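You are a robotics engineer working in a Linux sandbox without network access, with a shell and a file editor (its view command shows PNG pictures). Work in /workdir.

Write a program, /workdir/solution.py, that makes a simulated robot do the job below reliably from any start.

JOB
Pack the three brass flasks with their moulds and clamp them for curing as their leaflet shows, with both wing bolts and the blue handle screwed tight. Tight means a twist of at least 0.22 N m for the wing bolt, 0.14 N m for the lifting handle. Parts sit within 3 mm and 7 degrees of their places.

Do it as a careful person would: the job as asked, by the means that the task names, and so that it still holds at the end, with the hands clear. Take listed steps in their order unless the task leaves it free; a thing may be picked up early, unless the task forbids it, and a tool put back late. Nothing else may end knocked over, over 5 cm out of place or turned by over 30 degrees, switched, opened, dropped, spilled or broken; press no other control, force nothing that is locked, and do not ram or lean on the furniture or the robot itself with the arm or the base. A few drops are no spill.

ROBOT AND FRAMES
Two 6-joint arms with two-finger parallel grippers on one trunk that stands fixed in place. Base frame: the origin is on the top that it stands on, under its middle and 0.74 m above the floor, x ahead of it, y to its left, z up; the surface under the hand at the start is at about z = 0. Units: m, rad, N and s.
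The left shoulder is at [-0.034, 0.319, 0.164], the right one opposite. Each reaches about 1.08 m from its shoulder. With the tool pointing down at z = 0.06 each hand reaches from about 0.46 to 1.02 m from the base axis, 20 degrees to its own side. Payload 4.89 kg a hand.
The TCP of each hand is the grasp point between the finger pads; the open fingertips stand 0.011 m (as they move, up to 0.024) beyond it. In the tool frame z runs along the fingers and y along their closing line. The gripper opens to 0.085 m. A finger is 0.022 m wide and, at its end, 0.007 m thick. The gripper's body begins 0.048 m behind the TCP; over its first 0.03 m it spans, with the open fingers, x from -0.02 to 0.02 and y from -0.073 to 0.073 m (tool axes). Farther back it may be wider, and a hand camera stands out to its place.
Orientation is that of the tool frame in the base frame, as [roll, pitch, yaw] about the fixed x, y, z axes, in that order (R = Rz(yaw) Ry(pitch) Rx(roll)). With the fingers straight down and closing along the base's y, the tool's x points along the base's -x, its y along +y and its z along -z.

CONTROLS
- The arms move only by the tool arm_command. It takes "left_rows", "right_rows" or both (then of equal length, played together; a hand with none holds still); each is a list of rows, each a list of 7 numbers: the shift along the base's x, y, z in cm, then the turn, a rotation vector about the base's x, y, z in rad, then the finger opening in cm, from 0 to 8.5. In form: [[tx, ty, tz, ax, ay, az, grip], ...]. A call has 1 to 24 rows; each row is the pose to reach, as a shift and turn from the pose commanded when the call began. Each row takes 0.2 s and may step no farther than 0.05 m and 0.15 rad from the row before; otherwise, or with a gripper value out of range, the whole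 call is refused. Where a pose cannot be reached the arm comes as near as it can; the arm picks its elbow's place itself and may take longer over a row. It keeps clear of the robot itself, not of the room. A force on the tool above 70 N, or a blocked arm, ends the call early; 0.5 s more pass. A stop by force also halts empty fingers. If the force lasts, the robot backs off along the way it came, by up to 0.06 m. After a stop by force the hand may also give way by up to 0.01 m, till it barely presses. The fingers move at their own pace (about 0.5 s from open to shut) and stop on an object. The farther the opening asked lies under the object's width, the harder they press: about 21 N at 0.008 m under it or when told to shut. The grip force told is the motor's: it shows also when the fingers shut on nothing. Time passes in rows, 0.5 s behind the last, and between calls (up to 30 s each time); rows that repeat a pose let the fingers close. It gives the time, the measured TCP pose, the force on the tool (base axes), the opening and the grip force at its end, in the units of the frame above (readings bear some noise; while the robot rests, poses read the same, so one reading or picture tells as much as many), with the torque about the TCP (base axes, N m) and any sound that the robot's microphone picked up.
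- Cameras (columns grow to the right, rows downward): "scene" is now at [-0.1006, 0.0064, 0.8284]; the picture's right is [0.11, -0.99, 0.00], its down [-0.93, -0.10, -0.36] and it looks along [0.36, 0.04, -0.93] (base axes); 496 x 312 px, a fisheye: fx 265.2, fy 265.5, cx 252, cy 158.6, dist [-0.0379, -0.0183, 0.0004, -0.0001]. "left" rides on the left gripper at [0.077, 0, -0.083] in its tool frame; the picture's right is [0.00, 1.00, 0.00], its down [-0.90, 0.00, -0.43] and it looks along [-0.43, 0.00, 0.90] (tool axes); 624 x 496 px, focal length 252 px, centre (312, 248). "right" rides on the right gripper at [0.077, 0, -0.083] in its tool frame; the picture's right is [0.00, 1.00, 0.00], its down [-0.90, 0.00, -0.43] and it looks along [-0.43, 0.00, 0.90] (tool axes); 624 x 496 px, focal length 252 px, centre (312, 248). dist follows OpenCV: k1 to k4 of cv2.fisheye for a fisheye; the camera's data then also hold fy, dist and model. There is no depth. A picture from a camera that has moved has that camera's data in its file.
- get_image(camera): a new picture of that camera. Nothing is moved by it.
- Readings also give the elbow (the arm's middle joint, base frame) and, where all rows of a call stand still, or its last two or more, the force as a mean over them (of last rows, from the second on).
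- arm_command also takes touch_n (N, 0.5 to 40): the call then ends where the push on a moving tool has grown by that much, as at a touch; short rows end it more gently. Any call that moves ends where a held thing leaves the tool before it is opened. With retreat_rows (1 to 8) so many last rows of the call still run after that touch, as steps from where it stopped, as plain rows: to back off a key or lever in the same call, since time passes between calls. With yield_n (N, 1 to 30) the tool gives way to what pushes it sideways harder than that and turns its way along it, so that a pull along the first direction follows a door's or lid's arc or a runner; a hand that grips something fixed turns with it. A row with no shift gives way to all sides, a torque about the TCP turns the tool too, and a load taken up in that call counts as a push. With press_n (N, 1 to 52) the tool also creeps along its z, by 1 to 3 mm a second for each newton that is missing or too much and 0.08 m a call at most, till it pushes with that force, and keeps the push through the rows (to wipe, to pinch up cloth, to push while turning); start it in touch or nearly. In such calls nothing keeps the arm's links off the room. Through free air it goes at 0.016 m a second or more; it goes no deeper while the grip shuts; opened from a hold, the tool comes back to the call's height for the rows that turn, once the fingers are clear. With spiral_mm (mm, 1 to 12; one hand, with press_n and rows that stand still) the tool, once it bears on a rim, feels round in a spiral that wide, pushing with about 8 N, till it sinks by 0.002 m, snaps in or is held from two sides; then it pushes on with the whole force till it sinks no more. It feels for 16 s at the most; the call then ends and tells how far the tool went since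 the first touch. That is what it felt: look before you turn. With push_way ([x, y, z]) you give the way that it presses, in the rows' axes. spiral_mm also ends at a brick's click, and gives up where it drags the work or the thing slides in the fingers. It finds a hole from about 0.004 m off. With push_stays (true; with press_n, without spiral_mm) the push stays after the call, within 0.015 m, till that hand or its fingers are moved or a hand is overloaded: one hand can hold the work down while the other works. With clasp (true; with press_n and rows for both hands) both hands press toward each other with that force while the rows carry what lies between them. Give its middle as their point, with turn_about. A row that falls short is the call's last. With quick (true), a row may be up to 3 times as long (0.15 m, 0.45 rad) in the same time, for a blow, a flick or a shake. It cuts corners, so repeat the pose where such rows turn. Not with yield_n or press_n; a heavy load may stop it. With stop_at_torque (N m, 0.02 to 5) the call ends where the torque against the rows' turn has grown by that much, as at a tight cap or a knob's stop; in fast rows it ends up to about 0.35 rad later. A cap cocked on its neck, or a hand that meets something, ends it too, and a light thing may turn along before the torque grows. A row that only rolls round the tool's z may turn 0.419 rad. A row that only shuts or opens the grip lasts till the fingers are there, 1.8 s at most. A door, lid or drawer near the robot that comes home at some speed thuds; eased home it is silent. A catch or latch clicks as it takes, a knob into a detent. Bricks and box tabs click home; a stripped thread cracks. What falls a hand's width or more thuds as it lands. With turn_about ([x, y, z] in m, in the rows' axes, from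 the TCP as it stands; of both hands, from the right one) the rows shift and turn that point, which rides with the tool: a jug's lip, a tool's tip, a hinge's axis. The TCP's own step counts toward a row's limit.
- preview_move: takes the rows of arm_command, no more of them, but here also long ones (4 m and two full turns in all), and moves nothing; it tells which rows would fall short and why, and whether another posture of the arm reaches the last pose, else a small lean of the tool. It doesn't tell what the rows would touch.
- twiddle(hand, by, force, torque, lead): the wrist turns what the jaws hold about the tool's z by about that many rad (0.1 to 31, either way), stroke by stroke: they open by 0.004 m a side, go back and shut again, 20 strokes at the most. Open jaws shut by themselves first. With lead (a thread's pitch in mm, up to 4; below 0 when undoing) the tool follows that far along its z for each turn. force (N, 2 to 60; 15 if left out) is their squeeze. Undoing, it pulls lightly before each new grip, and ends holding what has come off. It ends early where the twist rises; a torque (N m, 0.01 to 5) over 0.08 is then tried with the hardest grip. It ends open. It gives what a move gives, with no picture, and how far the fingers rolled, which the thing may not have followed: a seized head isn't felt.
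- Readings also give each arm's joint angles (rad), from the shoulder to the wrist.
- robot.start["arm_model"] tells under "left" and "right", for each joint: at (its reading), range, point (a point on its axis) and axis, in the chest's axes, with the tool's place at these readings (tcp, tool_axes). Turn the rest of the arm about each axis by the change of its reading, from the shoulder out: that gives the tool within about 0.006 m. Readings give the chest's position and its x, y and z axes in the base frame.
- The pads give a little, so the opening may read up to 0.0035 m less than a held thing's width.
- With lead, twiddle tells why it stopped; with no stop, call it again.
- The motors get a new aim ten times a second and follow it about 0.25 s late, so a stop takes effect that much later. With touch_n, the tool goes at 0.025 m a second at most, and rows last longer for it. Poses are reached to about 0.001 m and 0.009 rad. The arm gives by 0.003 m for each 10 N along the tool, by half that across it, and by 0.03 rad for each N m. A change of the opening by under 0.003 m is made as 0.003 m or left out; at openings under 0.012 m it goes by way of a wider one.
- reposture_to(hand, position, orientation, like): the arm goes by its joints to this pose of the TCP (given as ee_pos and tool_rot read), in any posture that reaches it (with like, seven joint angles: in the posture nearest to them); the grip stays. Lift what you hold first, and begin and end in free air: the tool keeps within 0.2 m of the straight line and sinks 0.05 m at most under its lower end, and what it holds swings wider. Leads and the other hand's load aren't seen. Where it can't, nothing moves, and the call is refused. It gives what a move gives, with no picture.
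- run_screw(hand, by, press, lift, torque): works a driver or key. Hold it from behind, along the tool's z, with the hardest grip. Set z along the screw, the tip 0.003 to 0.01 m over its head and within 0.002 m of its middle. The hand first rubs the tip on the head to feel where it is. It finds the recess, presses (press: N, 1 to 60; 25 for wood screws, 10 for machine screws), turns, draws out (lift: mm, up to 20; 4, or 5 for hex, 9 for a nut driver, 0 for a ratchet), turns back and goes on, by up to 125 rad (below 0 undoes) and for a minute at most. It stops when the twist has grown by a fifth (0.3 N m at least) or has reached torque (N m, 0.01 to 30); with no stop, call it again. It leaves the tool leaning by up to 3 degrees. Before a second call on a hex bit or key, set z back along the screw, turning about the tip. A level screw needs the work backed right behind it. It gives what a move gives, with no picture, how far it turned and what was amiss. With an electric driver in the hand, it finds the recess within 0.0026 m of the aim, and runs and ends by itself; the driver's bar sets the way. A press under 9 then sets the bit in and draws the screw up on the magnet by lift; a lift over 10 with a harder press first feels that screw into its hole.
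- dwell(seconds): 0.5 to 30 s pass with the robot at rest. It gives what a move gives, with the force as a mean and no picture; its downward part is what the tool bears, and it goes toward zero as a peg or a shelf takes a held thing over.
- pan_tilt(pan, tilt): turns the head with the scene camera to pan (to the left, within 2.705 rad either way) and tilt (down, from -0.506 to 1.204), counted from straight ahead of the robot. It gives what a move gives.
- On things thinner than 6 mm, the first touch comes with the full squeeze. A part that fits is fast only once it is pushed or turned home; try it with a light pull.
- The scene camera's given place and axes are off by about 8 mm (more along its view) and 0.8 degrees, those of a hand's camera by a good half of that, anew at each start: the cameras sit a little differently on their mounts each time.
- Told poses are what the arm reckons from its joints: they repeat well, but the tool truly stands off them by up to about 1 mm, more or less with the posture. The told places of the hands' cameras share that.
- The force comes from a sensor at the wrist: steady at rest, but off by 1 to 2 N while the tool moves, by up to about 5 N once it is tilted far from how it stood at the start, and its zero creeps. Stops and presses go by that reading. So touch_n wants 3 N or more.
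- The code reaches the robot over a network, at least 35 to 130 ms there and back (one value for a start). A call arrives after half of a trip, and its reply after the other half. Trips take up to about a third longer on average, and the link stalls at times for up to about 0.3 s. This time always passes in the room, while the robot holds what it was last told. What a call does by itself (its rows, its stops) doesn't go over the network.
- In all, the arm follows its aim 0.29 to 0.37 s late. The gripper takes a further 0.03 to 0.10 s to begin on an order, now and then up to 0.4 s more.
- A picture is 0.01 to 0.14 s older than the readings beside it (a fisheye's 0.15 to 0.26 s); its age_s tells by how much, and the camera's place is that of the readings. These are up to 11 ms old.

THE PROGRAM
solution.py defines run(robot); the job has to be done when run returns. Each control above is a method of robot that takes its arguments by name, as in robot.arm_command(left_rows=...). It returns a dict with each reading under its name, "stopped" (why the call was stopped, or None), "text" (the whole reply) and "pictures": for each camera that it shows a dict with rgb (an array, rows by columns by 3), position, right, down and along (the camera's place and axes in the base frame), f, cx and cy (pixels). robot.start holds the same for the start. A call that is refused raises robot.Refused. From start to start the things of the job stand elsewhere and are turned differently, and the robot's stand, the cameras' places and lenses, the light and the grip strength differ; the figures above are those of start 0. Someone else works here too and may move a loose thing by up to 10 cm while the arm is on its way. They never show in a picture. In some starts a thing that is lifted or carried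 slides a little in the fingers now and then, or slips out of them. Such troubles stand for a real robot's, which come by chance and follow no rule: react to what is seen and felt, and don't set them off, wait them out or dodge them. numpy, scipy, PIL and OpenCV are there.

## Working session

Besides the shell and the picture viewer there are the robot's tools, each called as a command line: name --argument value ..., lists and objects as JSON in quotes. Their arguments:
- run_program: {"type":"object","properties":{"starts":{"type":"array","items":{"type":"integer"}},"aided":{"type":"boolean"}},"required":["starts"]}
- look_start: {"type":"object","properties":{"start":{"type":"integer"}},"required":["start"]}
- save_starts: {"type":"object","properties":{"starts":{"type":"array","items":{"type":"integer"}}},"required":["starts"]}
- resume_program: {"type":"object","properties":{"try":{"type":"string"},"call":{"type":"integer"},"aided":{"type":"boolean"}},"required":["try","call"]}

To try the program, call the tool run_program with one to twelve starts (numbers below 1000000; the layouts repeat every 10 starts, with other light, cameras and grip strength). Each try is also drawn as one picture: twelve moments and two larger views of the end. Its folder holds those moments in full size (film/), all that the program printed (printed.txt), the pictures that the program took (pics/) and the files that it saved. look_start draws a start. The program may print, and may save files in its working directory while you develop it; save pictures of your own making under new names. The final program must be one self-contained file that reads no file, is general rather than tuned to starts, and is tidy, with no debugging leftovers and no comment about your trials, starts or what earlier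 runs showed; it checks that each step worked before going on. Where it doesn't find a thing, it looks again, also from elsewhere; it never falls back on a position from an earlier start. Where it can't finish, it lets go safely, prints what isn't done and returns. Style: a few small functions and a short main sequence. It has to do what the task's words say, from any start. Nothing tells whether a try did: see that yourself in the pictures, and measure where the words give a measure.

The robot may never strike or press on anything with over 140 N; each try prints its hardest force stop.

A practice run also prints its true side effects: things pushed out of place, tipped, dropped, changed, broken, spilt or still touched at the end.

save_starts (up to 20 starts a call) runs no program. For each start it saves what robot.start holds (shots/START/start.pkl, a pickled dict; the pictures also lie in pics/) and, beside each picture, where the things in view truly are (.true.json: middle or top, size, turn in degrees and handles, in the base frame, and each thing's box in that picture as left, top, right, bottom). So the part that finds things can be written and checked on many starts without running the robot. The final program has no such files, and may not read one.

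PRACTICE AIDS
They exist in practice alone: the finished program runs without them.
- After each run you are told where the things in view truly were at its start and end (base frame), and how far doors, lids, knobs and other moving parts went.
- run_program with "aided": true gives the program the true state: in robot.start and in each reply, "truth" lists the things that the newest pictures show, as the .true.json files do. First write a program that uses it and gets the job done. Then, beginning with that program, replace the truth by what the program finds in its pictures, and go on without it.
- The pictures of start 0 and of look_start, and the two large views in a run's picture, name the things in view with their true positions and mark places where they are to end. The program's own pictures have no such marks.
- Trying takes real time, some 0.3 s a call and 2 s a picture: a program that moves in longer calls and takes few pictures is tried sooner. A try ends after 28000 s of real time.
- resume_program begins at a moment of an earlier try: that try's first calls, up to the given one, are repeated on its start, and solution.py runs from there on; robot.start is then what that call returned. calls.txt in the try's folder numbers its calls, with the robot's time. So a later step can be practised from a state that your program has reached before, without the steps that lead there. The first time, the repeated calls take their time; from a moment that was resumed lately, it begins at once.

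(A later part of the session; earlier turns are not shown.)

run_program --starts '[40,41,42,43,44,45,46,47,48,49]'

```text
start 40: the program ran to its end; ended at 987 s after 607 calls; force stops 0; side effects: none; picture: runs/041_start40/film.png
truly, at the start (base frame, m): flask clamp base middle [0.289, -0.143, 0.031], turned -95.0 degrees; lower flask half middle [0.129, -0.122, 0.015], turned -56.0 degrees; bridge mould middle [0.326, 0.129, 0.013], turned -81.0 degrees; upper flask half middle [0.178, -0.299, 0.009], turned -56.0 degrees; flask lid middle [0.228, -0.459, 0.006], turned -81.0 degrees; lower flask half middle [0.349, 0.005, 0.015], turned -83.0 degrees; bridge mould middle [0.407, 0.123, 0.013], turned -104.0 degrees; upper flask half middle [0.281, -0.317, 0.009], turned -99.0 degrees; flask lid middle [0.355, -0.468, 0.006], turned -68.0 degrees; lower flask half middle [0.419, -0.003, 0.015], turned -90.0 degrees; bridge mould middle [0.163, 0.111, 0.013], turned -114.0 degrees; upper flask half middle [0.495, -0.095, 0.009], turned -83.0 degrees; flask lid middle [0.457, -0.214, 0.006], turned -79.0 degrees; pressure plate middle [0.376, -0.156, 0.01], turned -96.0 degrees; clamp spring middle [0.478, 0.027, 0.013], turned -68.0 degrees; clamp spring middle [0.479, 0.126, 0.013], turned -75.0 degrees
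truly, at the end (base frame, m): flask clamp base middle [0.289, -0.142, 0.031], turned -95.0 degrees; lower flask half middle [0.289, -0.144, 0.069], turned -95.0 degrees; upper flask half middle [0.288, -0.143, 0.039], turned -95.0 degrees; flask lid middle [0.289, -0.143, 0.051], turned -95.0 degrees; lower flask half middle [0.289, -0.143, 0.112], turned -95.0 degrees; upper flask half middle [0.29, -0.144, 0.125], turned -95.0 degrees; flask lid middle [0.289, -0.144, 0.094], turned -95.0 degrees; lower flask half middle [0.289, -0.143, 0.026], turned -95.0 degrees; upper flask half middle [0.289, -0.144, 0.082], turned -95.0 degrees; flask lid middle [0.29, -0.144, 0.137], turned -95.0 degrees; pressure plate middle [0.289, -0.143, 0.151], turned -95.0 degrees; clamp spring middle [0.293, -0.083, 0.168], turned -74.0 degrees; clamp spring middle [0.284, -0.203, 0.168], turned -70.0 degrees; wing bolt middle [0.294, -0.083, 0.128], turned -64.0 degrees; wing bolt middle [0.284, -0.202, 0.128], turned -81.0 degrees; lifting handle middle [0.289, -0.143, 0.177], turned -109.0 degrees
Done.

start 41: the program ran to its end; ended at 992 s after 613 calls; force stops 0; side effects: none; picture: runs/041_start41/film.png
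truly, at the start (base frame, m): flask clamp base middle [0.268, -0.152, 0.031], turned -92.0 degrees; lower flask half middle [0.18, -0.043, 0.015], turned -93.0 degrees; bridge mould middle [0.329, 0.103, 0.013], turned -98.0 degrees; upper flask half middle [0.142, -0.266, 0.009], turned -108.0 degrees; flask lid middle [0.242, -0.438, 0.006], turned -111.0 degrees; lower flask half middle [0.266, -0.003, 0.015], turned -78.0 degrees; bridge mould middle [0.403, 0.129, 0.013], turned -107.0 degrees; upper flask half middle [0.347, -0.329, 0.009], turned -98.0 degrees; flask lid middle [0.367, -0.461, 0.006], turned -75.0 degrees; lower flask half middle [0.394, 0.005, 0.015], turned -86.0 degrees; bridge mould middle [0.164, 0.087, 0.013], turned -69.0 degrees; upper flask half middle [0.462, -0.081, 0.009], turned -89.0 degrees; flask lid middle [0.465, -0.217, 0.006], turned -77.0 degrees; pressure plate middle [0.364, -0.148, 0.01], turned -97.0 degrees; clamp spring middle [0.473, 0.013, 0.013], turned -81.0 degrees; clamp spring middle [0.494, 0.081, 0.013], turned -112.0 degrees
truly, at the end (base frame, m): flask clamp base middle [0.268, -0.152, 0.031], turned -92.0 degrees; lower flask half middle [0.269, -0.153, 0.112], turned -92.0 degrees; upper flask half middle [0.268, -0.153, 0.039], turned -92.0 degrees; flask lid middle [0.268, -0.152, 0.051], turned -92.0 degrees; lower flask half middle [0.268, -0.152, 0.026], turned -92.0 degrees; upper flask half middle [0.269, -0.153, 0.082], turned -92.0 degrees; flask lid middle [0.269, -0.153, 0.094], turned -92.0 degrees; lower flask half middle [0.269, -0.153, 0.069], turned -92.0 degrees; upper flask half middle [0.268, -0.153, 0.125], turned -92.0 degrees; flask lid middle [0.269, -0.152, 0.137],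 turned -92.0 degrees; pressure plate middle [0.268, -0.152, 0.151], turned -92.0 degrees; clamp spring middle [0.266, -0.212, 0.168], turned -77.0 degrees; clamp spring middle [0.269, -0.093, 0.168], turned -114.0 degrees; wing bolt middle [0.27, -0.092, 0.128], turned -67.0 degrees; wing bolt middle [0.266, -0.212, 0.128], turned -74.0 degrees; lifting handle middle [0.268, -0.152, 0.177], turned -94.0 degrees
Done.

start 42: the program ran to its end; ended at 17 s after 9 calls; force stops 0; side effects: none; picture: runs/041_start42/film.png
truly, at the start (base frame, m): flask clamp base middle [0.254, -0.151, 0.031], turned -108.0 degrees; lower flask half middle [0.24, 0.003, 0.015], turned -110.0 degrees; bridge mould middle [0.344, 0.12, 0.013], turned -96.0 degrees; upper flask half middle [0.251, -0.294, 0.009], turned -88.0 degrees; flask lid middle [0.141, -0.298, 0.006], turned -113.0 degrees; lower flask half middle [0.343, 0.007, 0.015], turned -92.0 degrees; bridge mould middle [0.408, 0.122, 0.013], turned -74.0 degrees; upper flask half middle [0.331, -0.321, 0.009], turned -102.0 degrees; flask lid middle [0.227, -0.454, 0.006], turned -119.0 degrees; lower flask half middle [0.408, -0.005, 0.015], turned -89.0 degrees; bridge mould middle [0.147, 0.037, 0.013], turned -100.0 degrees; upper flask half middle [0.477, -0.086, 0.009], turned -91.0 degrees; flask lid middle [0.472, -0.234, 0.006], turned -92.0 degrees; pressure plate middle [0.41, -0.198, 0.01], turned -89.0 degrees; clamp spring middle [0.413, -0.088, 0.013], turned -83.0 degrees; clamp spring middle [0.483, 0.072, 0.013], turned -71.0 degrees
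truly, at the end (base frame, m): flask clamp base middle [0.254, -0.151, 0.031], turned -108.0 degrees; lower flask half middle [0.24, 0.003, 0.015], turned -110.0 degrees; bridge mould middle [0.344, 0.12, 0.013], turned -96.0 degrees; upper flask half middle [0.251, -0.294, 0.009], turned -88.0 degrees; flask lid middle [0.141, -0.298, 0.006], turned -113.0 degrees; lower flask half middle [0.343, 0.007, 0.015], turned -92.0 degrees; bridge mould middle [0.408, 0.122, 0.013], turned -74.0 degrees; upper flask half middle [0.331, -0.321, 0.009], turned -102.0 degrees; flask lid middle [0.227, -0.454, 0.006], turned -119.0 degrees; lower flask half middle [0.408, -0.005, 0.015], turned -89.0 degrees; bridge mould middle [0.147, 0.037, 0.013], turned -100.0 degrees; upper flask half middle [0.477, -0.086, 0.009], turned -91.0 degrees; flask lid middle [0.472, -0.234, 0.006], turned -92.0 degrees; pressure plate middle [0.41, -0.198, 0.01], turned -89.0 degrees; clamp spring middle [0.413, -0.088, 0.013], turned -83.0 degrees; clamp spring middle [0.483, 0.072, 0.013], turned -71.0 degrees
Stopped: the left arm fell short. Not in place: pressure plate, handle, yellow mould, blue mould, pink mould, lower half, upper half, lid, lower half, upper half, lid, lower half, upper half, lid, spring, spring, wing bolt, wing bolt. In place but not tight: nothing.

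start 43: the program ran to its end; ended at 1125 s after 655 calls; force stops 0; side effects: none; picture: runs/041_start43/film.png
truly, at the start (base frame, m): flask clamp base middle [0.286, -0.16, 0.031], turned -92.0 degrees; lower flask half middle [0.192, -0.033, 0.015], turned -111.0 degrees; bridge mould middle [0.341, 0.121, 0.013], turned -77.0 degrees; upper flask half middle [0.129, -0.171, 0.009], turned -87.0 degrees; flask lid middle [0.229, -0.435, 0.006], turned -83.0 degrees; lower flask half middle [0.276, -0.011, 0.015], turned -83.0 degrees; bridge mould middle [0.409, 0.107, 0.013], turned -101.0 degrees; upper flask half middle [0.367, -0.319, 0.009], turned -57.0 degrees; flask lid middle [0.33, -0.446, 0.006], turned -75.0 degrees; lower flask half middle [0.389, 0.003, 0.015], turned -93.0 degrees; bridge mould middle [0.237, 0.145, 0.013], turned -74.0 degrees; upper flask half middle [0.487, -0.098, 0.009], turned -90.0 degrees; flask lid middle [0.486, -0.222, 0.006], turned -91.0 degrees; pressure plate middle [0.409, -0.17, 0.01], turned -87.0 degrees; clamp spring middle [0.454, -0.014, 0.013], turned -90.0 degrees; clamp spring middle [0.453, 0.031, 0.013], turned -82.0 degrees
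truly, at the end (base frame, m): flask clamp base middle [0.287, -0.16, 0.031], turned -92.0 degrees; lower flask half middle [0.287, -0.161, 0.069], turned -92.0 degrees; upper flask half middle [0.287, -0.162, 0.082], turned -92.0 degrees; flask lid middle [0.288, -0.161, 0.137], turned -93.0 degrees; lower flask half middle [0.287, -0.16, 0.026], turned -92.0 degrees; upper flask half middle [0.287, -0.16, 0.039], turned -93.0 degrees; flask lid middle [0.288, -0.161, 0.051], turned -92.0 degrees; lower flask half middle [0.288, -0.162, 0.112], turned -92.0 degrees; upper flask half middle [0.288, -0.162, 0.125], turned -93.0 degrees; flask lid middle [0.288, -0.162, 0.094], turned -92.0 degrees; pressure plate middle [0.287, -0.16, 0.151], turned -92.0 degrees; clamp spring middle [0.285, -0.22, 0.168], turned -93.0 degrees; clamp spring middle [0.289, -0.101, 0.168], turned -83.0 degrees; wing bolt middle [0.289, -0.1, 0.128], turned -72.0 degrees; wing bolt middle [0.284, -0.22, 0.128], turned -86.0 degrees; lifting handle middle [0.287, -0.16, 0.177], turned -104.0 degrees
Looking again: the lid had to be slid out of a cramped place.
Done.

start 44: the program ran to its end; ended at 116 s after 42 calls; force stops 0; side effects: none; picture: runs/041_start44/film.png
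truly, at the start (base frame, m): flask clamp base middle [0.258, -0.157, 0.031], turned -91.0 degrees; lower flask half middle [0.161, -0.101, 0.015], turned -90.0 degrees; bridge mould middle [0.439, 0.028, 0.013], turned -80.0 degrees; upper flask half middle [0.185, -0.312, 0.009], turned -84.0 degrees; flask lid middle [0.261, -0.456, 0.006], turned -97.0 degrees; lower flask half middle [0.253, 0.006, 0.015], turned -88.0 degrees; bridge mould middle [0.409, 0.109, 0.013], turned -89.0 degrees; upper flask half middle [0.334, -0.312, 0.009], turned -91.0 degrees; flask lid middle [0.345, -0.451, 0.006], turned -92.0 degrees; lower flask half middle [0.365, 0.004, 0.015], turned -99.0 degrees; bridge mould middle [0.168, 0.08, 0.013], turned -96.0 degrees; upper flask half middle [0.46, -0.119, 0.009], turned -88.0 degrees; flask lid middle [0.483, -0.229, 0.006], turned -90.0 degrees; pressure plate middle [0.384, -0.153, 0.01], turned -96.0 degrees; clamp spring middle [0.446, -0.035, 0.013], turned -92.0 degrees; clamp spring middle [0.462, 0.133, 0.013], turned -78.0 degrees
truly, at the end (base frame, m): flask clamp base middle [0.258, -0.157, 0.031], turned -91.0 degrees; lower flask half middle [0.161, -0.101, 0.015], turned -90.0 degrees; bridge mould middle [0.439, 0.028, 0.013], turned -80.0 degrees; upper flask half middle [0.185, -0.312, 0.009], turned -84.0 degrees; flask lid middle [0.261, -0.456, 0.006], turned -97.0 degrees; lower flask half middle [0.253, 0.006, 0.015], turned -88.0 degrees; bridge mould middle [0.409, 0.109, 0.013], turned -89.0 degrees; upper flask half middle [0.334, -0.312, 0.009], turned -91.0 degrees; flask lid middle [0.345, -0.451, 0.006], turned -92.0 degrees; lower flask half middle [0.365, 0.004, 0.015], turned -99.0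 degrees; bridge mould middle [0.168, 0.08, 0.013], turned -96.0 degrees; upper flask half middle [0.46, -0.119, 0.009], turned -88.0 degrees; flask lid middle [0.483, -0.229, 0.006], turned -90.0 degrees; pressure plate middle [0.384, -0.153, 0.01], turned -96.0 degrees; clamp spring middle [0.446, -0.035, 0.013], turned -92.0 degrees; clamp spring middle [0.462, 0.133, 0.013], turned -78.0 degrees
Stopped: stopped in row 16 (right hand): the arm was blocked; the commanded pose is now the measured one. Not in place: pressure plate, handle, yellow mould, blue mould, pink mould, lower half, upper half, lid, lower half, upper half, lid, lower half, upper half, lid, spring, spring, wing bolt, wing bolt. In place but not tight: nothing.

start 45: the program ran to its end; ended at 1390 s after 814 calls; force stops 0; side effects: none; picture: runs/041_start45/film.png
truly, at the start (base frame, m): flask clamp base middle [0.265, -0.161, 0.031], turned -86.0 degrees; lower flask half middle [0.207, -0.016, 0.015], turned -77.0 degrees; bridge mould middle [0.313, 0.092, 0.013], turned -88.0 degrees; upper flask half middle [0.23, -0.306, 0.009], turned -92.0 degrees; flask lid middle [0.136, -0.303, 0.006], turned -98.0 degrees; lower flask half middle [0.32, -0.007, 0.015], turned -90.0 degrees; bridge mould middle [0.388, 0.135, 0.013], turned -91.0 degrees; upper flask half middle [0.319, -0.31, 0.009], turned -104.0 degrees; flask lid middle [0.295, -0.427, 0.006], turned -57.0 degrees; lower flask half middle [0.393, 0.005, 0.015], turned -99.0 degrees; bridge mould middle [0.127, -0.008, 0.013], turned -118.0 degrees; upper flask half middle [0.466, -0.072, 0.009], turned -86.0 degrees; flask lid middle [0.457, -0.212, 0.006], turned -98.0 degrees; pressure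 plate middle [0.361, -0.15, 0.01], turned -74.0 degrees; clamp spring middle [0.472, 0.028, 0.013], turned -88.0 degrees; clamp spring middle [0.467, 0.128, 0.013], turned -101.0 degrees
truly, at the end (base frame, m): flask clamp base middle [0.265, -0.161, 0.031], turned -86.0 degrees; lower flask half middle [0.265, -0.161, 0.069], turned -87.0 degrees; upper flask half middle [0.265, -0.161, 0.082], turned -86.0 degrees; flask lid middle [0.264, -0.161, 0.051], turned -86.0 degrees; lower flask half middle [0.266, -0.16, 0.112], turned -87.0 degrees; upper flask half middle [0.265, -0.162, 0.039], turned -86.0 degrees; flask lid middle [0.265, -0.16, 0.094], turned -86.0 degrees; lower flask half middle [0.265, -0.161, 0.026], turned -87.0 degrees; upper flask half middle [0.266, -0.16, 0.125], turned -87.0 degrees; flask lid middle [0.266, -0.161, 0.137], turned -88.0 degrees; pressure plate middle [0.265, -0.161, 0.151], turned -86.0 degrees; clamp spring middle [0.269, -0.221, 0.168], turned -36.0 degrees; clamp spring middle [0.262, -0.101, 0.168], turned -96.0 degrees; wing bolt middle [0.261, -0.101, 0.128], turned -86.0 degrees; wing bolt middle [0.268, -0.22, 0.128], turned -66.0 degrees; lifting handle middle [0.265, -0.161, 0.177], turned -52.0 degrees
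Looking again: the left hand does not hold its part.
Looking again: the left hand does not hold its part.
Looking again: the fingers met something beside the spring.
Looking again: the left hand does not hold its part.
Looking again: the spring is not where it should be.
Done.

start 46: the program ran to its end; ended at 2304 s after 793 calls; force stops 0; side effects: none; picture: runs/041_start46/film.png
truly, at the start (base frame, m): flask clamp base middle [0.286, -0.361, 0.031], turned -80.0 degrees; lower flask half middle [0.18, -0.294, 0.015], turned -97.0 degrees; bridge mould middle [0.325, -0.092, 0.013], turned -106.0 degrees; upper flask half middle [0.192, -0.491, 0.009], turned -86.0 degrees; flask lid middle [0.18, -0.648, 0.006], turned -74.0 degrees; lower flask half middle [0.281, -0.205, 0.015], turned -104.0 degrees; bridge mould middle [0.442, -0.088, 0.013], turned -96.0 degrees; upper flask half middle [0.277, -0.511, 0.009], turned -84.0 degrees; flask lid middle [0.308, -0.626, 0.006], turned -101.0 degrees; lower flask half middle [0.384, -0.199, 0.015], turned -88.0 degrees; bridge mould middle [0.15, -0.17, 0.013], turned -109.0 degrees; upper flask half middle [0.473, -0.291, 0.009], turned -90.0 degrees; flask lid middle [0.488, -0.413, 0.006], turned -84.0 degrees; pressure plate middle [0.399, -0.361, 0.01], turned -87.0 degrees; clamp spring middle [0.476, -0.209, 0.013], turned -98.0 degrees; clamp spring middle [0.467, -0.163, 0.013], turned -82.0 degrees
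truly, at the end (base frame, m): flask clamp base middle [0.286, -0.361, 0.031], turned -80.0 degrees; lower flask half middle [0.286, -0.361, 0.069], turned -80.0 degrees; upper flask half middle [0.285, -0.36, 0.125], turned -82.0 degrees; flask lid middle [0.196, -0.641, 0.006], turned -65.0 degrees; lower flask half middle [0.287, -0.362, 0.026], turned -81.0 degrees; upper flask half middle [0.287, -0.361, 0.039], turned -81.0 degrees; flask lid middle [0.286, -0.361, 0.051], turned -80.0 degrees; lower flask half middle [0.285, -0.361, 0.112], turned -81.0 degrees; bridge mould middle [0.284, -0.361, 0.117], turned -81.0 degrees; upper flask half middle [0.287, -0.361, 0.082], turned -80.0 degrees; flask lid middle [0.286, -0.362, 0.094], turned -80.0 degrees; pressure plate middle [0.399, -0.361, 0.01], turned -87.0 degrees; clamp spring middle [0.476, -0.209, 0.013], turned -98.0 degrees; clamp spring middle [0.467, -0.163, 0.013], turned -82.0 degrees; wing bolt middle [0.467, -0.508, 0.081], turned -22.0 degrees; wing bolt middle [0.428, -0.604, 0.081], turned -22.0 degrees
Looking again: the right hand does not hold its part.
Looking again: the lid is not to be found.
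Looking again: the lid is not to be found.
Looking again: the lid is not to be found.
Looking again: the lid is not to be found.
Looking again: the lid is not to be found.
Looking again: the upper half had to be slid out of a cramped place.
Looking again: there is no room to take the lid.
Looking again: there is no room to take the lid.
Looking again: there is no room to take the lid.
Looking again: there is no room to take the lid.
Looking again: there is no room to take the lid.
Looking again: there is no room to take the lid.
Looking again: there is no room to take the lid.
Looking again: there is no room to take the lid.
Stopped: too many mishaps in one step. Not in place: pressure plate, handle, lid, spring, spring, wing bolt, wing bolt. In place but not tight: nothing.

start 47: the program ran to its end; ended at 1092 s after 645 calls; force stops 0; side effects: none; picture: runs/041_start47/film.png
truly, at the start (base frame, m): flask clamp base middle [0.297, -0.155, 0.031], turned -77.0 degrees; lower flask half middle [0.118, -0.056, 0.015], turned -64.0 degrees; bridge mould middle [0.364, 0.131, 0.013], turned -87.0 degrees; upper flask half middle [0.175, -0.325, 0.009], turned -119.0 degrees; flask lid middle [0.209, -0.465, 0.006], turned -109.0 degrees; lower flask half middle [0.327, 0.001, 0.015], turned -113.0 degrees; bridge mould middle [0.433, 0.114, 0.013], turned -95.0 degrees; upper flask half middle [0.307, -0.313, 0.009], turned -84.0 degrees; flask lid middle [0.317, -0.428, 0.006], turned -108.0 degrees; lower flask half middle [0.415, -0.004, 0.015], turned -88.0 degrees; bridge mould middle [0.206, 0.126, 0.013], turned -73.0 degrees; upper flask half middle [0.475, -0.109, 0.009], turned -89.0 degrees; flask lid middle [0.465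, -0.226, 0.006], turned -93.0 degrees; pressure plate middle [0.398, -0.194, 0.01], turned -95.0 degrees; clamp spring middle [0.48, -0.018, 0.013], turned -124.0 degrees; clamp spring middle [0.479, 0.035, 0.013], turned -86.0 degrees
truly, at the end (base frame, m): flask clamp base middle [0.297, -0.155, 0.031], turned -77.0 degrees; lower flask half middle [0.297, -0.154, 0.026], turned -78.0 degrees; upper flask half middle [0.297, -0.155, 0.039], turned -78.0 degrees; flask lid middle [0.298, -0.154, 0.137], turned -78.0 degrees; lower flask half middle [0.297, -0.155, 0.069], turned -78.0 degrees; upper flask half middle [0.297, -0.155, 0.125], turned -78.0 degrees; flask lid middle [0.297, -0.155, 0.051], turned -78.0 degrees; lower flask half middle [0.298, -0.155, 0.112], turned -78.0 degrees; upper flask half middle [0.297, -0.155, 0.082], turned -78.0 degrees; flask lid middle [0.297, -0.155, 0.094], turned -78.0 degrees; pressure plate middle [0.297, -0.155, 0.151], turned -77.0 degrees; clamp spring middle [0.311, -0.213, 0.168], turned -100.0 degrees; clamp spring middle [0.284, -0.097, 0.168], turned -100.0 degrees; wing bolt middle [0.284, -0.096, 0.128], turned -36.0 degrees; wing bolt middle [0.31, -0.213, 0.128], turned -34.0 degrees; lifting handle middle [0.297, -0.155, 0.177], turned -61.0 degrees
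Looking again: the lid had to be slid out of a cramped place.
Done.

start 48: the program ran to its end; ended at 1613 s after 896 calls; force stops 0; side effects: none; picture: runs/041_start48/film.png
truly, at the start (base frame, m): flask clamp base middle [0.312, -0.159, 0.031], turned -91.0 degrees; lower flask half middle [0.142, -0.046, 0.015], turned -100.0 degrees; bridge mould middle [0.419, 0.046, 0.013], turned -84.0 degrees; upper flask half middle [0.191, -0.273, 0.009], turned -60.0 degrees; flask lid middle [0.266, -0.429, 0.006], turned -92.0 degrees; lower flask half middle [0.22, -0.022, 0.015], turned -99.0 degrees; bridge mould middle [0.41, 0.134, 0.013], turned -77.0 degrees; upper flask half middle [0.325, -0.297, 0.009], turned -86.0 degrees; flask lid middle [0.405, -0.405, 0.006], turned -98.0 degrees; lower flask half middle [0.396, -0.05, 0.015], turned -89.0 degrees; bridge mould middle [0.22, 0.085, 0.013], turned -68.0 degrees; upper flask half middle [0.472, -0.063, 0.009], turned -87.0 degrees; flask lid middle [0.48, -0.214, 0.006], turned -82.0 degrees; pressure plate middle [0.4, -0.188, 0.01], turned -96.0 degrees; clamp spring middle [0.501, 0.013, 0.013], turned -79.0 degrees; clamp spring middle [0.488, 0.099, 0.013], turned -100.0 degrees
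truly, at the end (base frame, m): flask clamp base middle [0.312, -0.159, 0.031], turned -91.0 degrees; lower flask half middle [0.312, -0.159, 0.026], turned -91.0 degrees; upper flask half middle [0.312, -0.159, 0.039], turned -91.0 degrees; flask lid middle [0.312, -0.16, 0.137], turned -91.0 degrees; lower flask half middle [0.313, -0.159, 0.069], turned -91.0 degrees; upper flask half middle [0.313, -0.159, 0.082], turned -91.0 degrees; flask lid middle [0.312, -0.16, 0.051], turned -91.0 degrees; lower flask half middle [0.312, -0.159, 0.112], turned -91.0 degrees; upper flask half middle [0.312, -0.16, 0.125], turned -92.0 degrees; flask lid middle [0.312, -0.16, 0.094], turned -91.0 degrees; pressure plate middle [0.312, -0.159, 0.151], turned -91.0 degrees; clamp spring middle [0.314, -0.1, 0.168], turned -68.0 degrees; clamp spring middle [0.311, -0.219, 0.168], turned -115.0 degrees; wing bolt middle [0.313, -0.099, 0.128], turned -63.0 degrees; wing bolt middle [0.311, -0.219, 0.128], turned -75.0 degrees; lifting handle middle [0.312, -0.159, 0.177], turned -99.0 degrees
Looking again: the left hand does not hold its part.
Looking again: the fallen pink mould had to be laid down anew.
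Looking again: the fallen pink mould had to be laid down anew.
Looking again: the pink mould is not where it should be.
Looking again: the fallen pink mould had to be laid down anew.
Looking again: the fallen pink mould had to be laid down anew.
Looking again: the fallen pink mould had to be laid down anew.
Done.

start 49: the program ran to its end; ended at 1433 s after 791 calls; force stops 0; side effects: none; picture: runs/041_start49/film.png
truly, at the start (base frame, m): flask clamp base middle [0.263, -0.154, 0.031], turned -100.0 degrees; lower flask half middle [0.142, -0.019, 0.015], turned -98.0 degrees; bridge mould middle [0.311, 0.116, 0.013], turned -80.0 degrees; upper flask half middle [0.198, -0.314, 0.009], turned -103.0 degrees; flask lid middle [0.216, -0.447, 0.006], turned -114.0 degrees; lower flask half middle [0.278, 0.0, 0.015], turned -77.0 degrees; bridge mould middle [0.42, 0.116, 0.013], turned -102.0 degrees; upper flask half middle [0.309, -0.311, 0.009], turned -91.0 degrees; flask lid middle [0.313, -0.44, 0.006], turned -99.0 degrees; lower flask half middle [0.383, 0.0, 0.015], turned -78.0 degrees; bridge mould middle [0.184, 0.111, 0.013], turned -57.0 degrees; upper flask half middle [0.471, -0.157, 0.009], turned -96.0 degrees; flask lid middle [0.491, -0.278, 0.006], turned -87.0 degrees; pressure plate middle [0.4, -0.143, 0.01], turned -84.0 degrees; clamp spring middle [0.511, -0.065, 0.013], turned -83.0 degrees; clamp spring middle [0.453, -0.031, 0.013], turned -62.0 degrees
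truly, at the end (base frame, m): flask clamp base middle [0.263, -0.154, 0.031], turned -100.0 degrees; lower flask half middle [0.263, -0.154, 0.026], turned -100.0 degrees; upper flask half middle [0.263, -0.154, 0.039], turned -100.0 degrees; flask lid middle [0.264, -0.154, 0.051], turned -100.0 degrees; lower flask half middle [0.264, -0.155, 0.069], turned -100.0 degrees; upper flask half middle [0.263, -0.155, 0.082], turned -100.0 degrees; flask lid middle [0.263, -0.155, 0.094], turned -100.0 degrees; lower flask half middle [0.263, -0.155, 0.112], turned -100.0 degrees; upper flask half middle [0.263, -0.155, 0.125], turned -100.0 degrees; flask lid middle [0.264, -0.155, 0.137], turned -100.0 degrees; pressure plate middle [0.263, -0.154, 0.151], turned -100.0 degrees; clamp spring middle [0.273, -0.095, 0.168], turned -96.0 degrees; clamp spring middle [0.253, -0.213, 0.168], turned -76.0 degrees; wing bolt middle [0.273, -0.095, 0.128], turned -85.0 degrees; wing bolt middle [0.253, -0.213, 0.128], turned -80.0 degrees; lifting handle middle [0.263, -0.154, 0.177], turned -90.0 degrees
Looking again: the left hand does not hold its part.
Looking again: the left hand does not hold its part.
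Looking again: the left hand does not hold its part.
Looking again: the fallen pink mould had to be laid down anew.
Done.
```

```bash
cd /workdir/runs; cat 041_start42/log.txt | cut -c1-400; cat 041_start42/calls.txt | cut -c1-200; echo; cat 041_start44/log.txt | cut -c1-400; cat 041_start44/calls.txt | cut -c1-160 | tail -20
```

```text
   7   15.1    play failed: the left arm fell short miss [-1.  -1.9 -4.7 -0.  -0.1 -0.1] F [-0.1  0.4 -0.4] at [299.  -81.9 295.3] q [0.88, 0.12, 1.57, 1.68, 1.57, -0.69] 
   9   16.9 end
1 3.7 s arm_command
2 7.3 s arm_command
3 8.5 s arm_command
4 11.4 s arm_command
5 12.6 s arm_command
6 12.7 s get_image
7 15.1 s arm_command
8 15.9 s arm_command
9 16.9 s arm_command

  16   24.6 recognise 6 views, missing ['handle', 'wing bolt', 'wing bolt']
  27   60.3 recognise 10 views, missing ['handle', 'wing bolt', 'wing bolt']
  37   88.5 recognise 14 views, missing ['handle', 'wing bolt', 'wing bolt']
  40  114.5    ! right stopped in row 16 (right hand): the arm was blocked; the commanded pose is now the measured one ['the right forearm leant on something, up to 52 N', 'hardest press of base, trunk or arm so far: 47 N', 'stops so far: 1'] [0.2, -0.4, 0.5]
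  40  114.5    play failed: stopped in row 16 (right hand): the arm was blocked; the commanded pose is now the measured one miss [ 31.6 111.9 151.   -5.2   1.2  23.9] F [ 0.2 -0.4  0.5] at [ 331.6 -347.8  409.8] q [-0.4, -0.48, 1.73, 1.03, 1.42, 0.75] 
  41  115.4    ! left  ['hardest press of base, trunk or arm so far: 47 N', 'stops so far: 1'] [0.5, -0.4, -0.5]
  42  116.3    ! right  ['hardest press of base, trunk or arm so far: 47 N', 'stops so far: 1'] [0.2, -0.8, 0.4]
  42  116.3 end
23 51.5 s arm_command
24 51.6 s get_image
25 57.2 s arm_command
26 60.3 s arm_command
27 60.4 s get_image
28 76.2 s arm_command
29 76.3 s get_image
30 78.1 s arm_command
31 79.6 s arm_command
32 79.7 s get_image
33 81.3 s arm_command
34 85.0 s arm_command
35 85.1 s get_image
36 88.5 s arm_command
37 88.5 s get_image
38 104.4 s arm_command
39 109.8 s arm_command
40 114.5 s arm_command
41 115.4 s arm_command
42 116.3 s arm_command
```

```bash
cd /workdir/dev; cat p4_motion.py p5_survey.py
```

```text
# ---------------------------------------------------------------- moving

WIDE, PLAY, SQUEEZE = 0.085, 0.009, 0.008
RISE, PITCH, GIVE = 0.055, 0.00125, 0.00033


def holding(load, width):
    """Spheres round the hand and its load."""
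    return np.vstack([hand_spheres(width), np.insert(load.points[::6], 3, 0.003, axis=1)])


class Arm:
    """An arm with its hand and camera.

    `aim`: the pose last commanded; `gripping`: the width gripped; `load`: what is carried, in the tool frame;
    `source`: the thing as it lay before, and the sideways approach by which it was taken.
    """

    def __init__(self, robot, side):
        self.robot, self.side, self.reading = robot, side, robot.start
        self.mount, self.bias, self.out_of_reach = np.zeros(7), np.zeros(3), []
        self.aim, self.opening, self.gripping, self.pushing = self.pose, WIDE, 0.0, 0
        self.load = self.source = None

    def read(self, name):
        return np.array(self.reading[f"{self.side}_{name}"])

    @property
    def pose(self):
        pose = shift(*self.read("ee_pos") + self.bias + self.mount[6] * UP)
        pose[:3, :3] = Rotation.from_euler("xyz", self.read("tool_rot")).as_matrix()
        return pose

    @property
    def joints(self):
        return np.delete(self.read("joint angles"), 2)

    @property
    def hand(self):
        return holding(self.load, self.gripping) if self.load else hand_spheres(self.gripping or self.opening)

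    def send(self, steps, **options):
        opening = max(self.gripping - SQUEEZE, 0) if self.gripping else self.opening
        rows = [[*(step * [100, 100, 100, 1, 1, 1]).tolist(), 100 * opening] for step in steps]
        self.reading = self.robot.arm_command(**{f"{self.side}_rows": rows}, **options)
        if self.gripping and abs(self.read("grip_width") - self.gripping) > 0.003:
            self.aim, self.load = self.pose, None
            raise Failed(f"the {self.side} hand does not hold its part")
        return self.reading["stopped"]

    def play(self, steps, **stop):
        """Plays six-vectors counted from the aim, and tells whether the stop asked for ended them."""
        way, stopped = steps[-1], self.send(steps, **stop)
        goal = self.aim = moved(self.aim, way)
        if stopped and way.any():
            self.aim = moved(goal, way * (offset(goal, self.pose) @ way) / (way @ way))
        miss = offset(self.aim, self.pose) * [1, 1, not self.pushing, 1, 1, 1]
        if norm(miss[:3]) > 0.005 or norm(miss[3:]) > 0.05 or stopped and not stop:
            is_held_back = not stopped and norm(self.read("force")) > 10
            self.aim = goal if is_held_back else self.pose
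            self.out_of_reach.append(goal)
            raise Failed(stopped or f"the {self.side} arm fell short")
        self.aim = moved(self.aim, 0.2 * miss)
        return bool(stopped)

    def close(self, width):
        self.gripping = width
        self.play([np.zeros(6)])

    def open(self):
        self.gripping, self.load = 0.0, None
        self.play([np.zeros(6)])
        self.push(0)

    def push(self, newtons):
        """Bears down on what is gripped, by commanding the hand as far below its aim as the arm gives under that force."""
        more, self.pushing = newtons - self.pushing, newtons
        if more:
            self.send([np.array([0, 0, -GIVE * more, 0, 0, 0])])

    def press(self, **search):
        self.send([np.zeros(6)] * 2, press_n=6, push_way=[0, 0, -1], **search)
        self.aim = self.pose

    def follow(self, poses):
        for first in range(0, len(poses), 24):
            self.play([offset(self.aim, pose) for pose in poses[first:first + 24]])

    def line(self, pose, **stop):
        way = offset(self.aim, pose)
        count = int(max(norm(way[:3]) / 0.04, norm(way[3:]) / 0.13)) + 1
        return self.play([way * (k + 1) / count for k in range(count)], **stop)

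    def roll(self, angle, rise=0.0):
        """Turns clockwise about the vertical."""
        way = np.array([0, 0, rise, 0, 0, -angle])
        self.play([way * share for share in np.linspace(0, 1, int(abs(angle) / 0.41) + 2)[1:]])

    def sweep(self, start, end):
        """Moves along a straight line in joint space."""
        ends = np.linspace(start, end, 25)
        steps = np.array([offset(*pair) for pair in itertools.pairwise(forward(self.side, q)[0] for q in ends)])
        count = int(24 * max(norm(steps[:, :3], axis=1).max() / 0.04, norm(steps[:, 3:], axis=1).max() / 0.125)) + 1
        self.follow([forward(self.side, q)[0] for q in [*np.linspace(start, end, count + 1)[1:], end]])

    def look(self):
        """A new view. The camera's place is told more truly than the tool's, so it corrects the latter."""
        picture = self.robot.get_image(camera=self.side)["pictures"][self.side]
        view = View(picture, self.mount, float(self.read("grip_width")))
        self.bias += (view.tool - self.pose)[:3, 3]
        return view


# ---------------------------------------------------------------- keeping clear

READY = np.array([0.0, 0.0, 0.5, 0.5, np.pi / 2, 0.0])
REST = {"left": READY, "right": np.array([1.2, 0.0, 0.4, 0.4, np.pi / 2, 1.2])}
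MAST = np.vstack([beads((0, 0, 0, 52), (0, 0, 60, 52), 3), beads((55, 0, 105, 32), (-60, 0, 105, 40), 5),
                  beads((15, 0, 120, 38), (-240, 0, 730, 38), 18), beads((-100, 0, 840, 85), (-200, 0, 840, 85), 2)])
PEDESTAL = beads((60, -420, 0, 96), (60, -420, 170, 86), 5)
# The controller keeps the fingers' knuckles well away from the foot of either arm.
KNUCKLES, FEET = beads((0, -54, -45, 15), (0, 54, -45, 15), 2), beads((60, -420, 25, 114), (60, 420, 25, 114), 2)
OVERHANG = 0.106
LEVERS = np.array([0.8, 0.8, 0.6, 0.35, 0.3, 0.1])


def ridge(frame, profile, low=-2000, high=2000):
    """A solid with a profile of (x, z) in mm, drawn out along the frame's y."""
    return planes_of(prism(np.array(profile, float), low, high, axes=(0, 2, 1))) @ inv(frame)


def floor(height):
    return ridge(shift(z=height), [(-2000, 0), (2000, 0), (2000, -500), (-2000, -500)])


class Bench:
    """The things on the table, those that are packed, those whose place is unsure, and the solids of the room."""

    def __init__(self, robot):
        self.left, self.right = self.arms = [Arm(robot, side) for side in ("left", "right")]
        self.things, self.packed, self.unsure, self.first_views = [], [], set(), []
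        self.next_seat, self.left_edge = np.eye(4), -np.inf
        self.strokes, self.torques = collections.Counter(), collections.Counter()
        self.room = [floor(0.06), ridge(np.eye(4), [(300, 0), (900, 0), (900, 200), (300, 200)])]

    def other(self, arm):
        return self.right if arm is self.left else self.left

    def without(self, thing):
        bench = copy.copy(self)
        bench.things = [other for other in self.things if other is not thing]
        return bench

    def gap(self, points):
        """How far some points keep from all things, seen from above."""
        return cdist(points[::3, :2], np.vstack([thing.points[::3, :2] for thing in self.things])).min()

    def loose(self, kind):
        return [thing for thing in self.things if thing.kind is kind and thing not in self.packed]


class Space:
    """All that one arm has to keep clear of, with the other arm where it is or at the given joints."""

    def __init__(self, bench, arm, other_joints=None, extra=()):
        other = bench.other(arm)
        tool, links = forward(other.side, other.joints if other_joints is None else other_joints)
        self.side, self.out_of_reach, self.pedestal = arm.side, arm.out_of_reach, carried(MIRROR[arm.side], PEDESTAL)
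        self.spheres = np.vstack([MAST, carried(MIRROR[other.side], PEDESTAL), grown(links, 0.015),
                                  grown(carried(tool, other.hand), 0.008)])
        self.solids = np.vstack([[*bench.room, *extra], *(thing.solids for thing in bench.things)])

    def pinch(self, joints, hand, margin=0.0):
        """By how much the arm lacks ample room, in mm; infinite where it comes too close to something."""
        if joints is None:
            return np.inf
        tool, links = forward(self.side, joints)
        hand = carried(tool, hand)
        own = np.vstack([hand, links])
        heights = np.maximum(self.solids[..., :3] @ own[:, :3].T + self.solids[..., 3:], 0)
        gaps = np.minimum(np.hypot(heights[:, :20].max(1), heights[:, 20:].max(1)).min(0), apart(own, self.spheres))
        gaps[:len(hand)] = np.minimum(gaps[:len(hand)], apart(hand, np.vstack([self.pedestal, grown(links[:20], 0.022)])))
        gaps, radii = np.r_[gaps, apart(carried(tool, KNUCKLES), FEET)] - margin, np.r_[own[:, 3], KNUCKLES[:, 3]]
        return np.inf if (gaps < 1.1 * radii).any() else max((1.7 * radii - gaps).max(), 0) / MM

    def pinch_at(self, poses, hand):
        """The worst pinch over tool poses that follow each other without the wrist having to unwind."""
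        joints = [inverse(self.side, pose) for pose in poses]
        if any(q is None for q in joints) or np.abs(np.diff(joints, axis=0)).max(initial=0) > 1.5:
            return np.inf
        if any((np.abs(pose - bad) < [0.15, 0.15, 0.15, 0.025]).all() for bad in self.out_of_reach for pose in poses):
            return np.inf
        worst = 0.0
        for q in joints:
            worst = max(worst, self.pinch(q, hand)) if worst < np.inf else worst
        return worst

    def is_free(self, start, end, hand, margin=0.0):
        count = int(span(start, end) / 0.02) + 2
        return all(self.pinch(q, hand, margin) < np.inf for q in np.linspace(start, end, count)[1:])

    def has_exit(self, pose, hand):
        joints = inverse(self.side, pose)
        return any(self.pinch(q, hand, 0.014) < np.inf for q in exits(self, joints, hand))


def apart(spheres, others):
    """How far the middle of each sphere lies from the nearest of the others."""
    return (cdist(spheres[:, :3], others[:, :3]) - others[:, 3]).min(1)


def span(*joints):
    return (np.abs(np.diff(joints, axis=0)) @ LEVERS).sum()


def exits(space, joints, hand, margin=0.0):
    """The joints themselves and those that can be reached from them by rising or drawing back."""
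    tool, upright = forward(space.side, joints)[0], np.r_[joints[0], READY[1:5], joints[5]]
    ways = [inverse(space.side, shift(z=height) @ tool) for height in (0.04, 0.08, 0.13, 0.2)]
    ways += [inverse(space.side, shift(z=0.035) @ tool @ shift(y=aside)) for aside in (-0.035, 0.035)]
    ways += [joints + share * (upright - joints) for share in (0.15, 0.3, 0.6, 1.0)]
    return (tuple(q) for q in [joints, *ways] if q is not None and (q is joints or space.is_free(joints, q, hand, margin)))


def route(bench, arm, goal, end_margin):
    """The shortest of some ways over the things to the goal's joints, with a wide margin if there is one."""
    start, hand = arm.joints, arm.hand
    near, far = Space(bench, arm), Space(bench, arm, extra=[floor(0.028)])
    if near.pinch(goal, hand, end_margin) < np.inf:
        ends = [list(exits(near, joints, hand, -0.003)) for joints in (start, goal)]
        for margin in (0.014, 0.004):
            is_free = functools.cache(lambda a, b: far.is_free(np.array(a), np.array(b), hand, margin))
            firsts, lasts = ([q for q in end if is_free(q, q)] for end in ends)
            ways = [(a, *hub, b) for a in firsts for b in lasts for hub in ([], [tuple(READY)])]
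            for way in sorted(ways, key=lambda way: span(start, *way, goal)):
                if all(is_free(*leg) for leg in itertools.pairwise(way)):
                    return [start, *way, goal]
        arm.out_of_reach.append(forward(arm.side, goal)[0])
    raise NoWay(f"the {arm.side} arm finds no free way")


def swing(bench, arm, goal, margin=0.0):
    for leg in itertools.pairwise(route(bench, arm, goal, margin)):
        if span(*leg):
            arm.sweep(*leg)


def travel(bench, arm, pose, margin=-0.002):
    swing(bench, arm, inverse(arm.side, pose), margin)


def rest(bench, arm):
    if span(arm.joints, REST[arm.side]) > 0.03 and not arm.load:
        swing(bench, arm, REST[arm.side])
        arm.opening = WIDE


# ---------------------------------------------------------------- surveying

KIT = [BASE, PLATE, HANDLE, *MOULDS, *FLASK * 3, SPRING, SPRING]
BOARD_WIDTH = 0.42
OVERVIEW = [shift(0.3, y, z) @ pointing_down(yaw * DEG, tilt * DEG) for y, z, yaw, tilt in (
    (0.12, 0.3, 90, 0), (-0.08, 0.3, 90, 0), (-0.27, 0.3, 90, 0), (-0.41, 0.28, 90, 20), (-0.26, 0.28, 170, 0), (0, 0.28, 180, 0))]
ANGLES = [(180, 0), (180, 25), (90, 25), (90, -20), (20, 15), (270, 20), (270, -20), (135, 0), (225, 0)]
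ASLANT = [(180, 20), (120, 25), (60, 20), (240, 20), (0, 10), (180, 0), (90, 0), (270, 0)]


def vantages(place, distance=0.25, angles=ANGLES):
    """Tool poses from which the camera sees a place from many sides."""
    sight = apply(CAMERA, np.array([0, -0.14, 1]) * distance)
    return [shift(*place) @ pointing_down(yaw * DEG, tilt * DEG) @ shift(*-sight) for yaw, tilt in angles]


def views_from(bench, arm, poses, count=6):
    """Views from the first of the poses that the arm can get to."""
    rest(bench, bench.other(arm))
    views = []
    for pose in poses:
        with contextlib.suppress(NoWay):
            if len(views) < count:
                travel(bench, arm, pose, -0.002 if arm.load else 0.012)
                views.append(arm.look())
    if not views:
        raise NoWay(f"the {arm.side} camera cannot be brought to look")
    return views


def views_of_stack(bench, count):
    """Views of the stack from aslant."""
    middle = np.r_[bench.packed[0].place[:2], max(part.place[2] for part in bench.packed) * 0.7]
    return views_from(bench, bench.left, vantages(middle, 0.28, ASLANT), count)


def wider_views(bench, views):
    """The views, and then time and again with more from further places."""
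    yield views
    for arm, y in ((bench.left, -0.25), (bench.left, 0.05), (bench.right, -0.4), (bench.left, -0.1)):
        with contextlib.suppress(NoWay):
            views = views + views_from(bench, arm, vantages([0.3, y, 0], 0.36), 4)
        yield views


def fence(bench):
    """A solid over the unknown things that lie to the left of every part seen so far."""
    bench.left_edge = max(bench.left_edge, *(thing.points[:, 1].max() for thing in bench.things))
    frame = shift(y=bench.left_edge + 0.012) @ turn("z", np.pi / 2)
    return ridge(frame, [(0, 0), (900, 0), (900, 140), (40, 140)], high=-200)


def room_round(bench, views):
    """The table, the wall on the right, the leaflet's board ahead, and the fence on the left."""
    brightness, middle = mosaic(views, 0.0)[0][..., 0].copy(), bench.packed[0].place[:2]
    x, y = (np.vstack([part.points for part in bench.things if part.kind in KIT])[:, :2] - middle).T
    wall = boundary(brightness, middle + [0.09, 0], [-np.pi / 2], -y.min())
    board = boundary(brightness, middle + [0, 0.08], np.arange(-6, 6.1, 0.75) * DEG, x.max() - 0.015)
    end = right_end(brightness, board, BOARD_WIDTH) - 0.02
    return [floor(0.0), ridge(wall, [(0, 0), (500, 0), (500, 2000), (0, 2000)]),
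            ridge(board, [(0, 0), (500, 0), (500, 270), (143, 270)], low=end / MM), fence(bench)]


def calibrate(bench, arm, views=()):
    """Finds how the camera sits on the hand, from views of the flat parts from several sides."""
    views = [*views, *views_from(bench, arm, vantages(bench.packed[0].place), 5)]
    flat = [thing for thing in bench.things if thing.kind in (BASE, PLATE, *FLASK)]
    fit(views, flat, UPRIGHT * 0.001, bench.things, (12, 9, 7, 6, 5, 4), arm.mount)
    fit(views, flat, UPRIGHT, bench.things, (7, 6, 5, 4, 3, 2, 2, 2), arm.mount)
    if np.median([support(views, thing, bench.things) for thing in flat]) < 0.45:
        raise Failed(f"the {arm.side} camera could not be calibrated")


def missing(things):
    wanted = [*KIT, BOLT, BOLT]
    for thing in things:
            wanted.remove(thing.kind)
    return wanted


def recognise(views):
    """The things that the views show, on the table and in the rack."""
    things = identify(views, KIT)
    for handle in [thing for thing in things if thing.kind is HANDLE]:
        rack, _ = rack_round(views, handle)
        things.append(rack)
        for x in RACK_HOLES:
            bolt, score = best_fit(views, BOLT, [rack.pose @ shift(x * MM) @ IN_RACK[BOLT]], LEANING, things)
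            things += [bolt] * int(score > 0.35)
    return things


def find_kit(bench, views):
    for more_views in wider_views(bench, views):
        things = recognise(more_views)
        if not missing(things):
            return things
    raise Failed(f"the {missing(things)[0].name} is not to be found")


def survey(bench):
    """Finds the kit and the room round it, and calibrates both hand cameras."""
    arm = bench.left
    travel(bench, arm, OVERVIEW[0])
    bench.right.sweep(bench.right.joints, READY)
    views = bench.first_views = views_from(bench, arm, OVERVIEW)
    anchors = [thing for kind in (BASE, PLATE, UPPER, *MOULDS[1:])
               for thing, _ in proposals(views, kind, np.eye(4), KIT.count(kind))]
    fit(views, anchors, UPRIGHT, anchors, (9, 9, 7, 6, 5, 4, 3, 3), arm.mount)
    bench.things = find_kit(bench, views)
    bench.packed = bench.loose(BASE)
    bench.room = room_round(bench, views)
    calibrate(bench, arm, views)
    calibrate(bench, bench.right)


def find_stack(bench, views):
    """Finds the base with all that is packed on it, where it stood or elsewhere."""
    moves = [base.pose @ inv(bench.packed[0].pose) for base, _ in proposals(views, BASE, np.eye(4), 3)]
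    stack, _ = best_fit(views, as_one(bench.packed), [np.eye(4), *moves], UPRIGHT, [])
    for part in bench.packed:
        part.pose = stack.pose @ part.pose


def is_still_there(bench, views, thing):
    seen, score = best_fit(views, thing.kind, [thing.pose], standing(thing.kind), bench.without(thing).things)
    return score > 0.33 and norm(seen.middle - thing.middle) < 0.005


def look_closely(bench, guess):
    """Near views from several sides of something that may be there."""
    scene = copy.copy(bench)
    scene.things = [*bench.things, guess]
    poses = [pose for distance in (0.22, 0.28) for pose in vantages(guess.middle, distance, ASLANT)]
    with contextlib.suppress(NoWay):
        return views_from(scene, bench.left, poses, 4)
    return []


def confirmed(bench, guess, heights):
    """A part as near views show it to lie where it is guessed; or None. What has fallen cannot have been there before."""
    near = look_closely(bench, guess)
    if len(near) > 1:
        seen, score = examine(near, guess, bench.things)
        seen = settled(near, seen, heights, bench.things)
        if score > 0.47 and (not seen.has_fallen or score > support(bench.first_views, seen) + 0.13):
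            return seen


def find_again(bench, thing, views):
    """Finds a part that fell or was moved: at the likeliest place, else where it was or should go, else farther afield."""
    others, poses, tried = bench.without(thing), [thing.pose, bench.next_seat], []
    heights = [pose[2, 3] for pose in poses[int(thing.has_fallen):]]
    for more_views in wider_views(bench, views):
        likely = [guess for guess in guesses(more_views, thing.kind, poses, others.things, bench.first_views)
                  if all((solid @ np.r_[guess.middle, 1]).max() > 0 for solid in bench.room[1:-1])]
        for guess in [*likely[:1], *(Thing(thing.kind, pose) for pose in poses), *likely[1:4]]:
            if all(norm(guess.middle - place) > 0.015 for place in tried):
                tried.append(guess.middle)
                if seen := confirmed(others, guess, heights):
                    return seen
    raise Failed(f"the {thing.kind.name} is not to be found")
```

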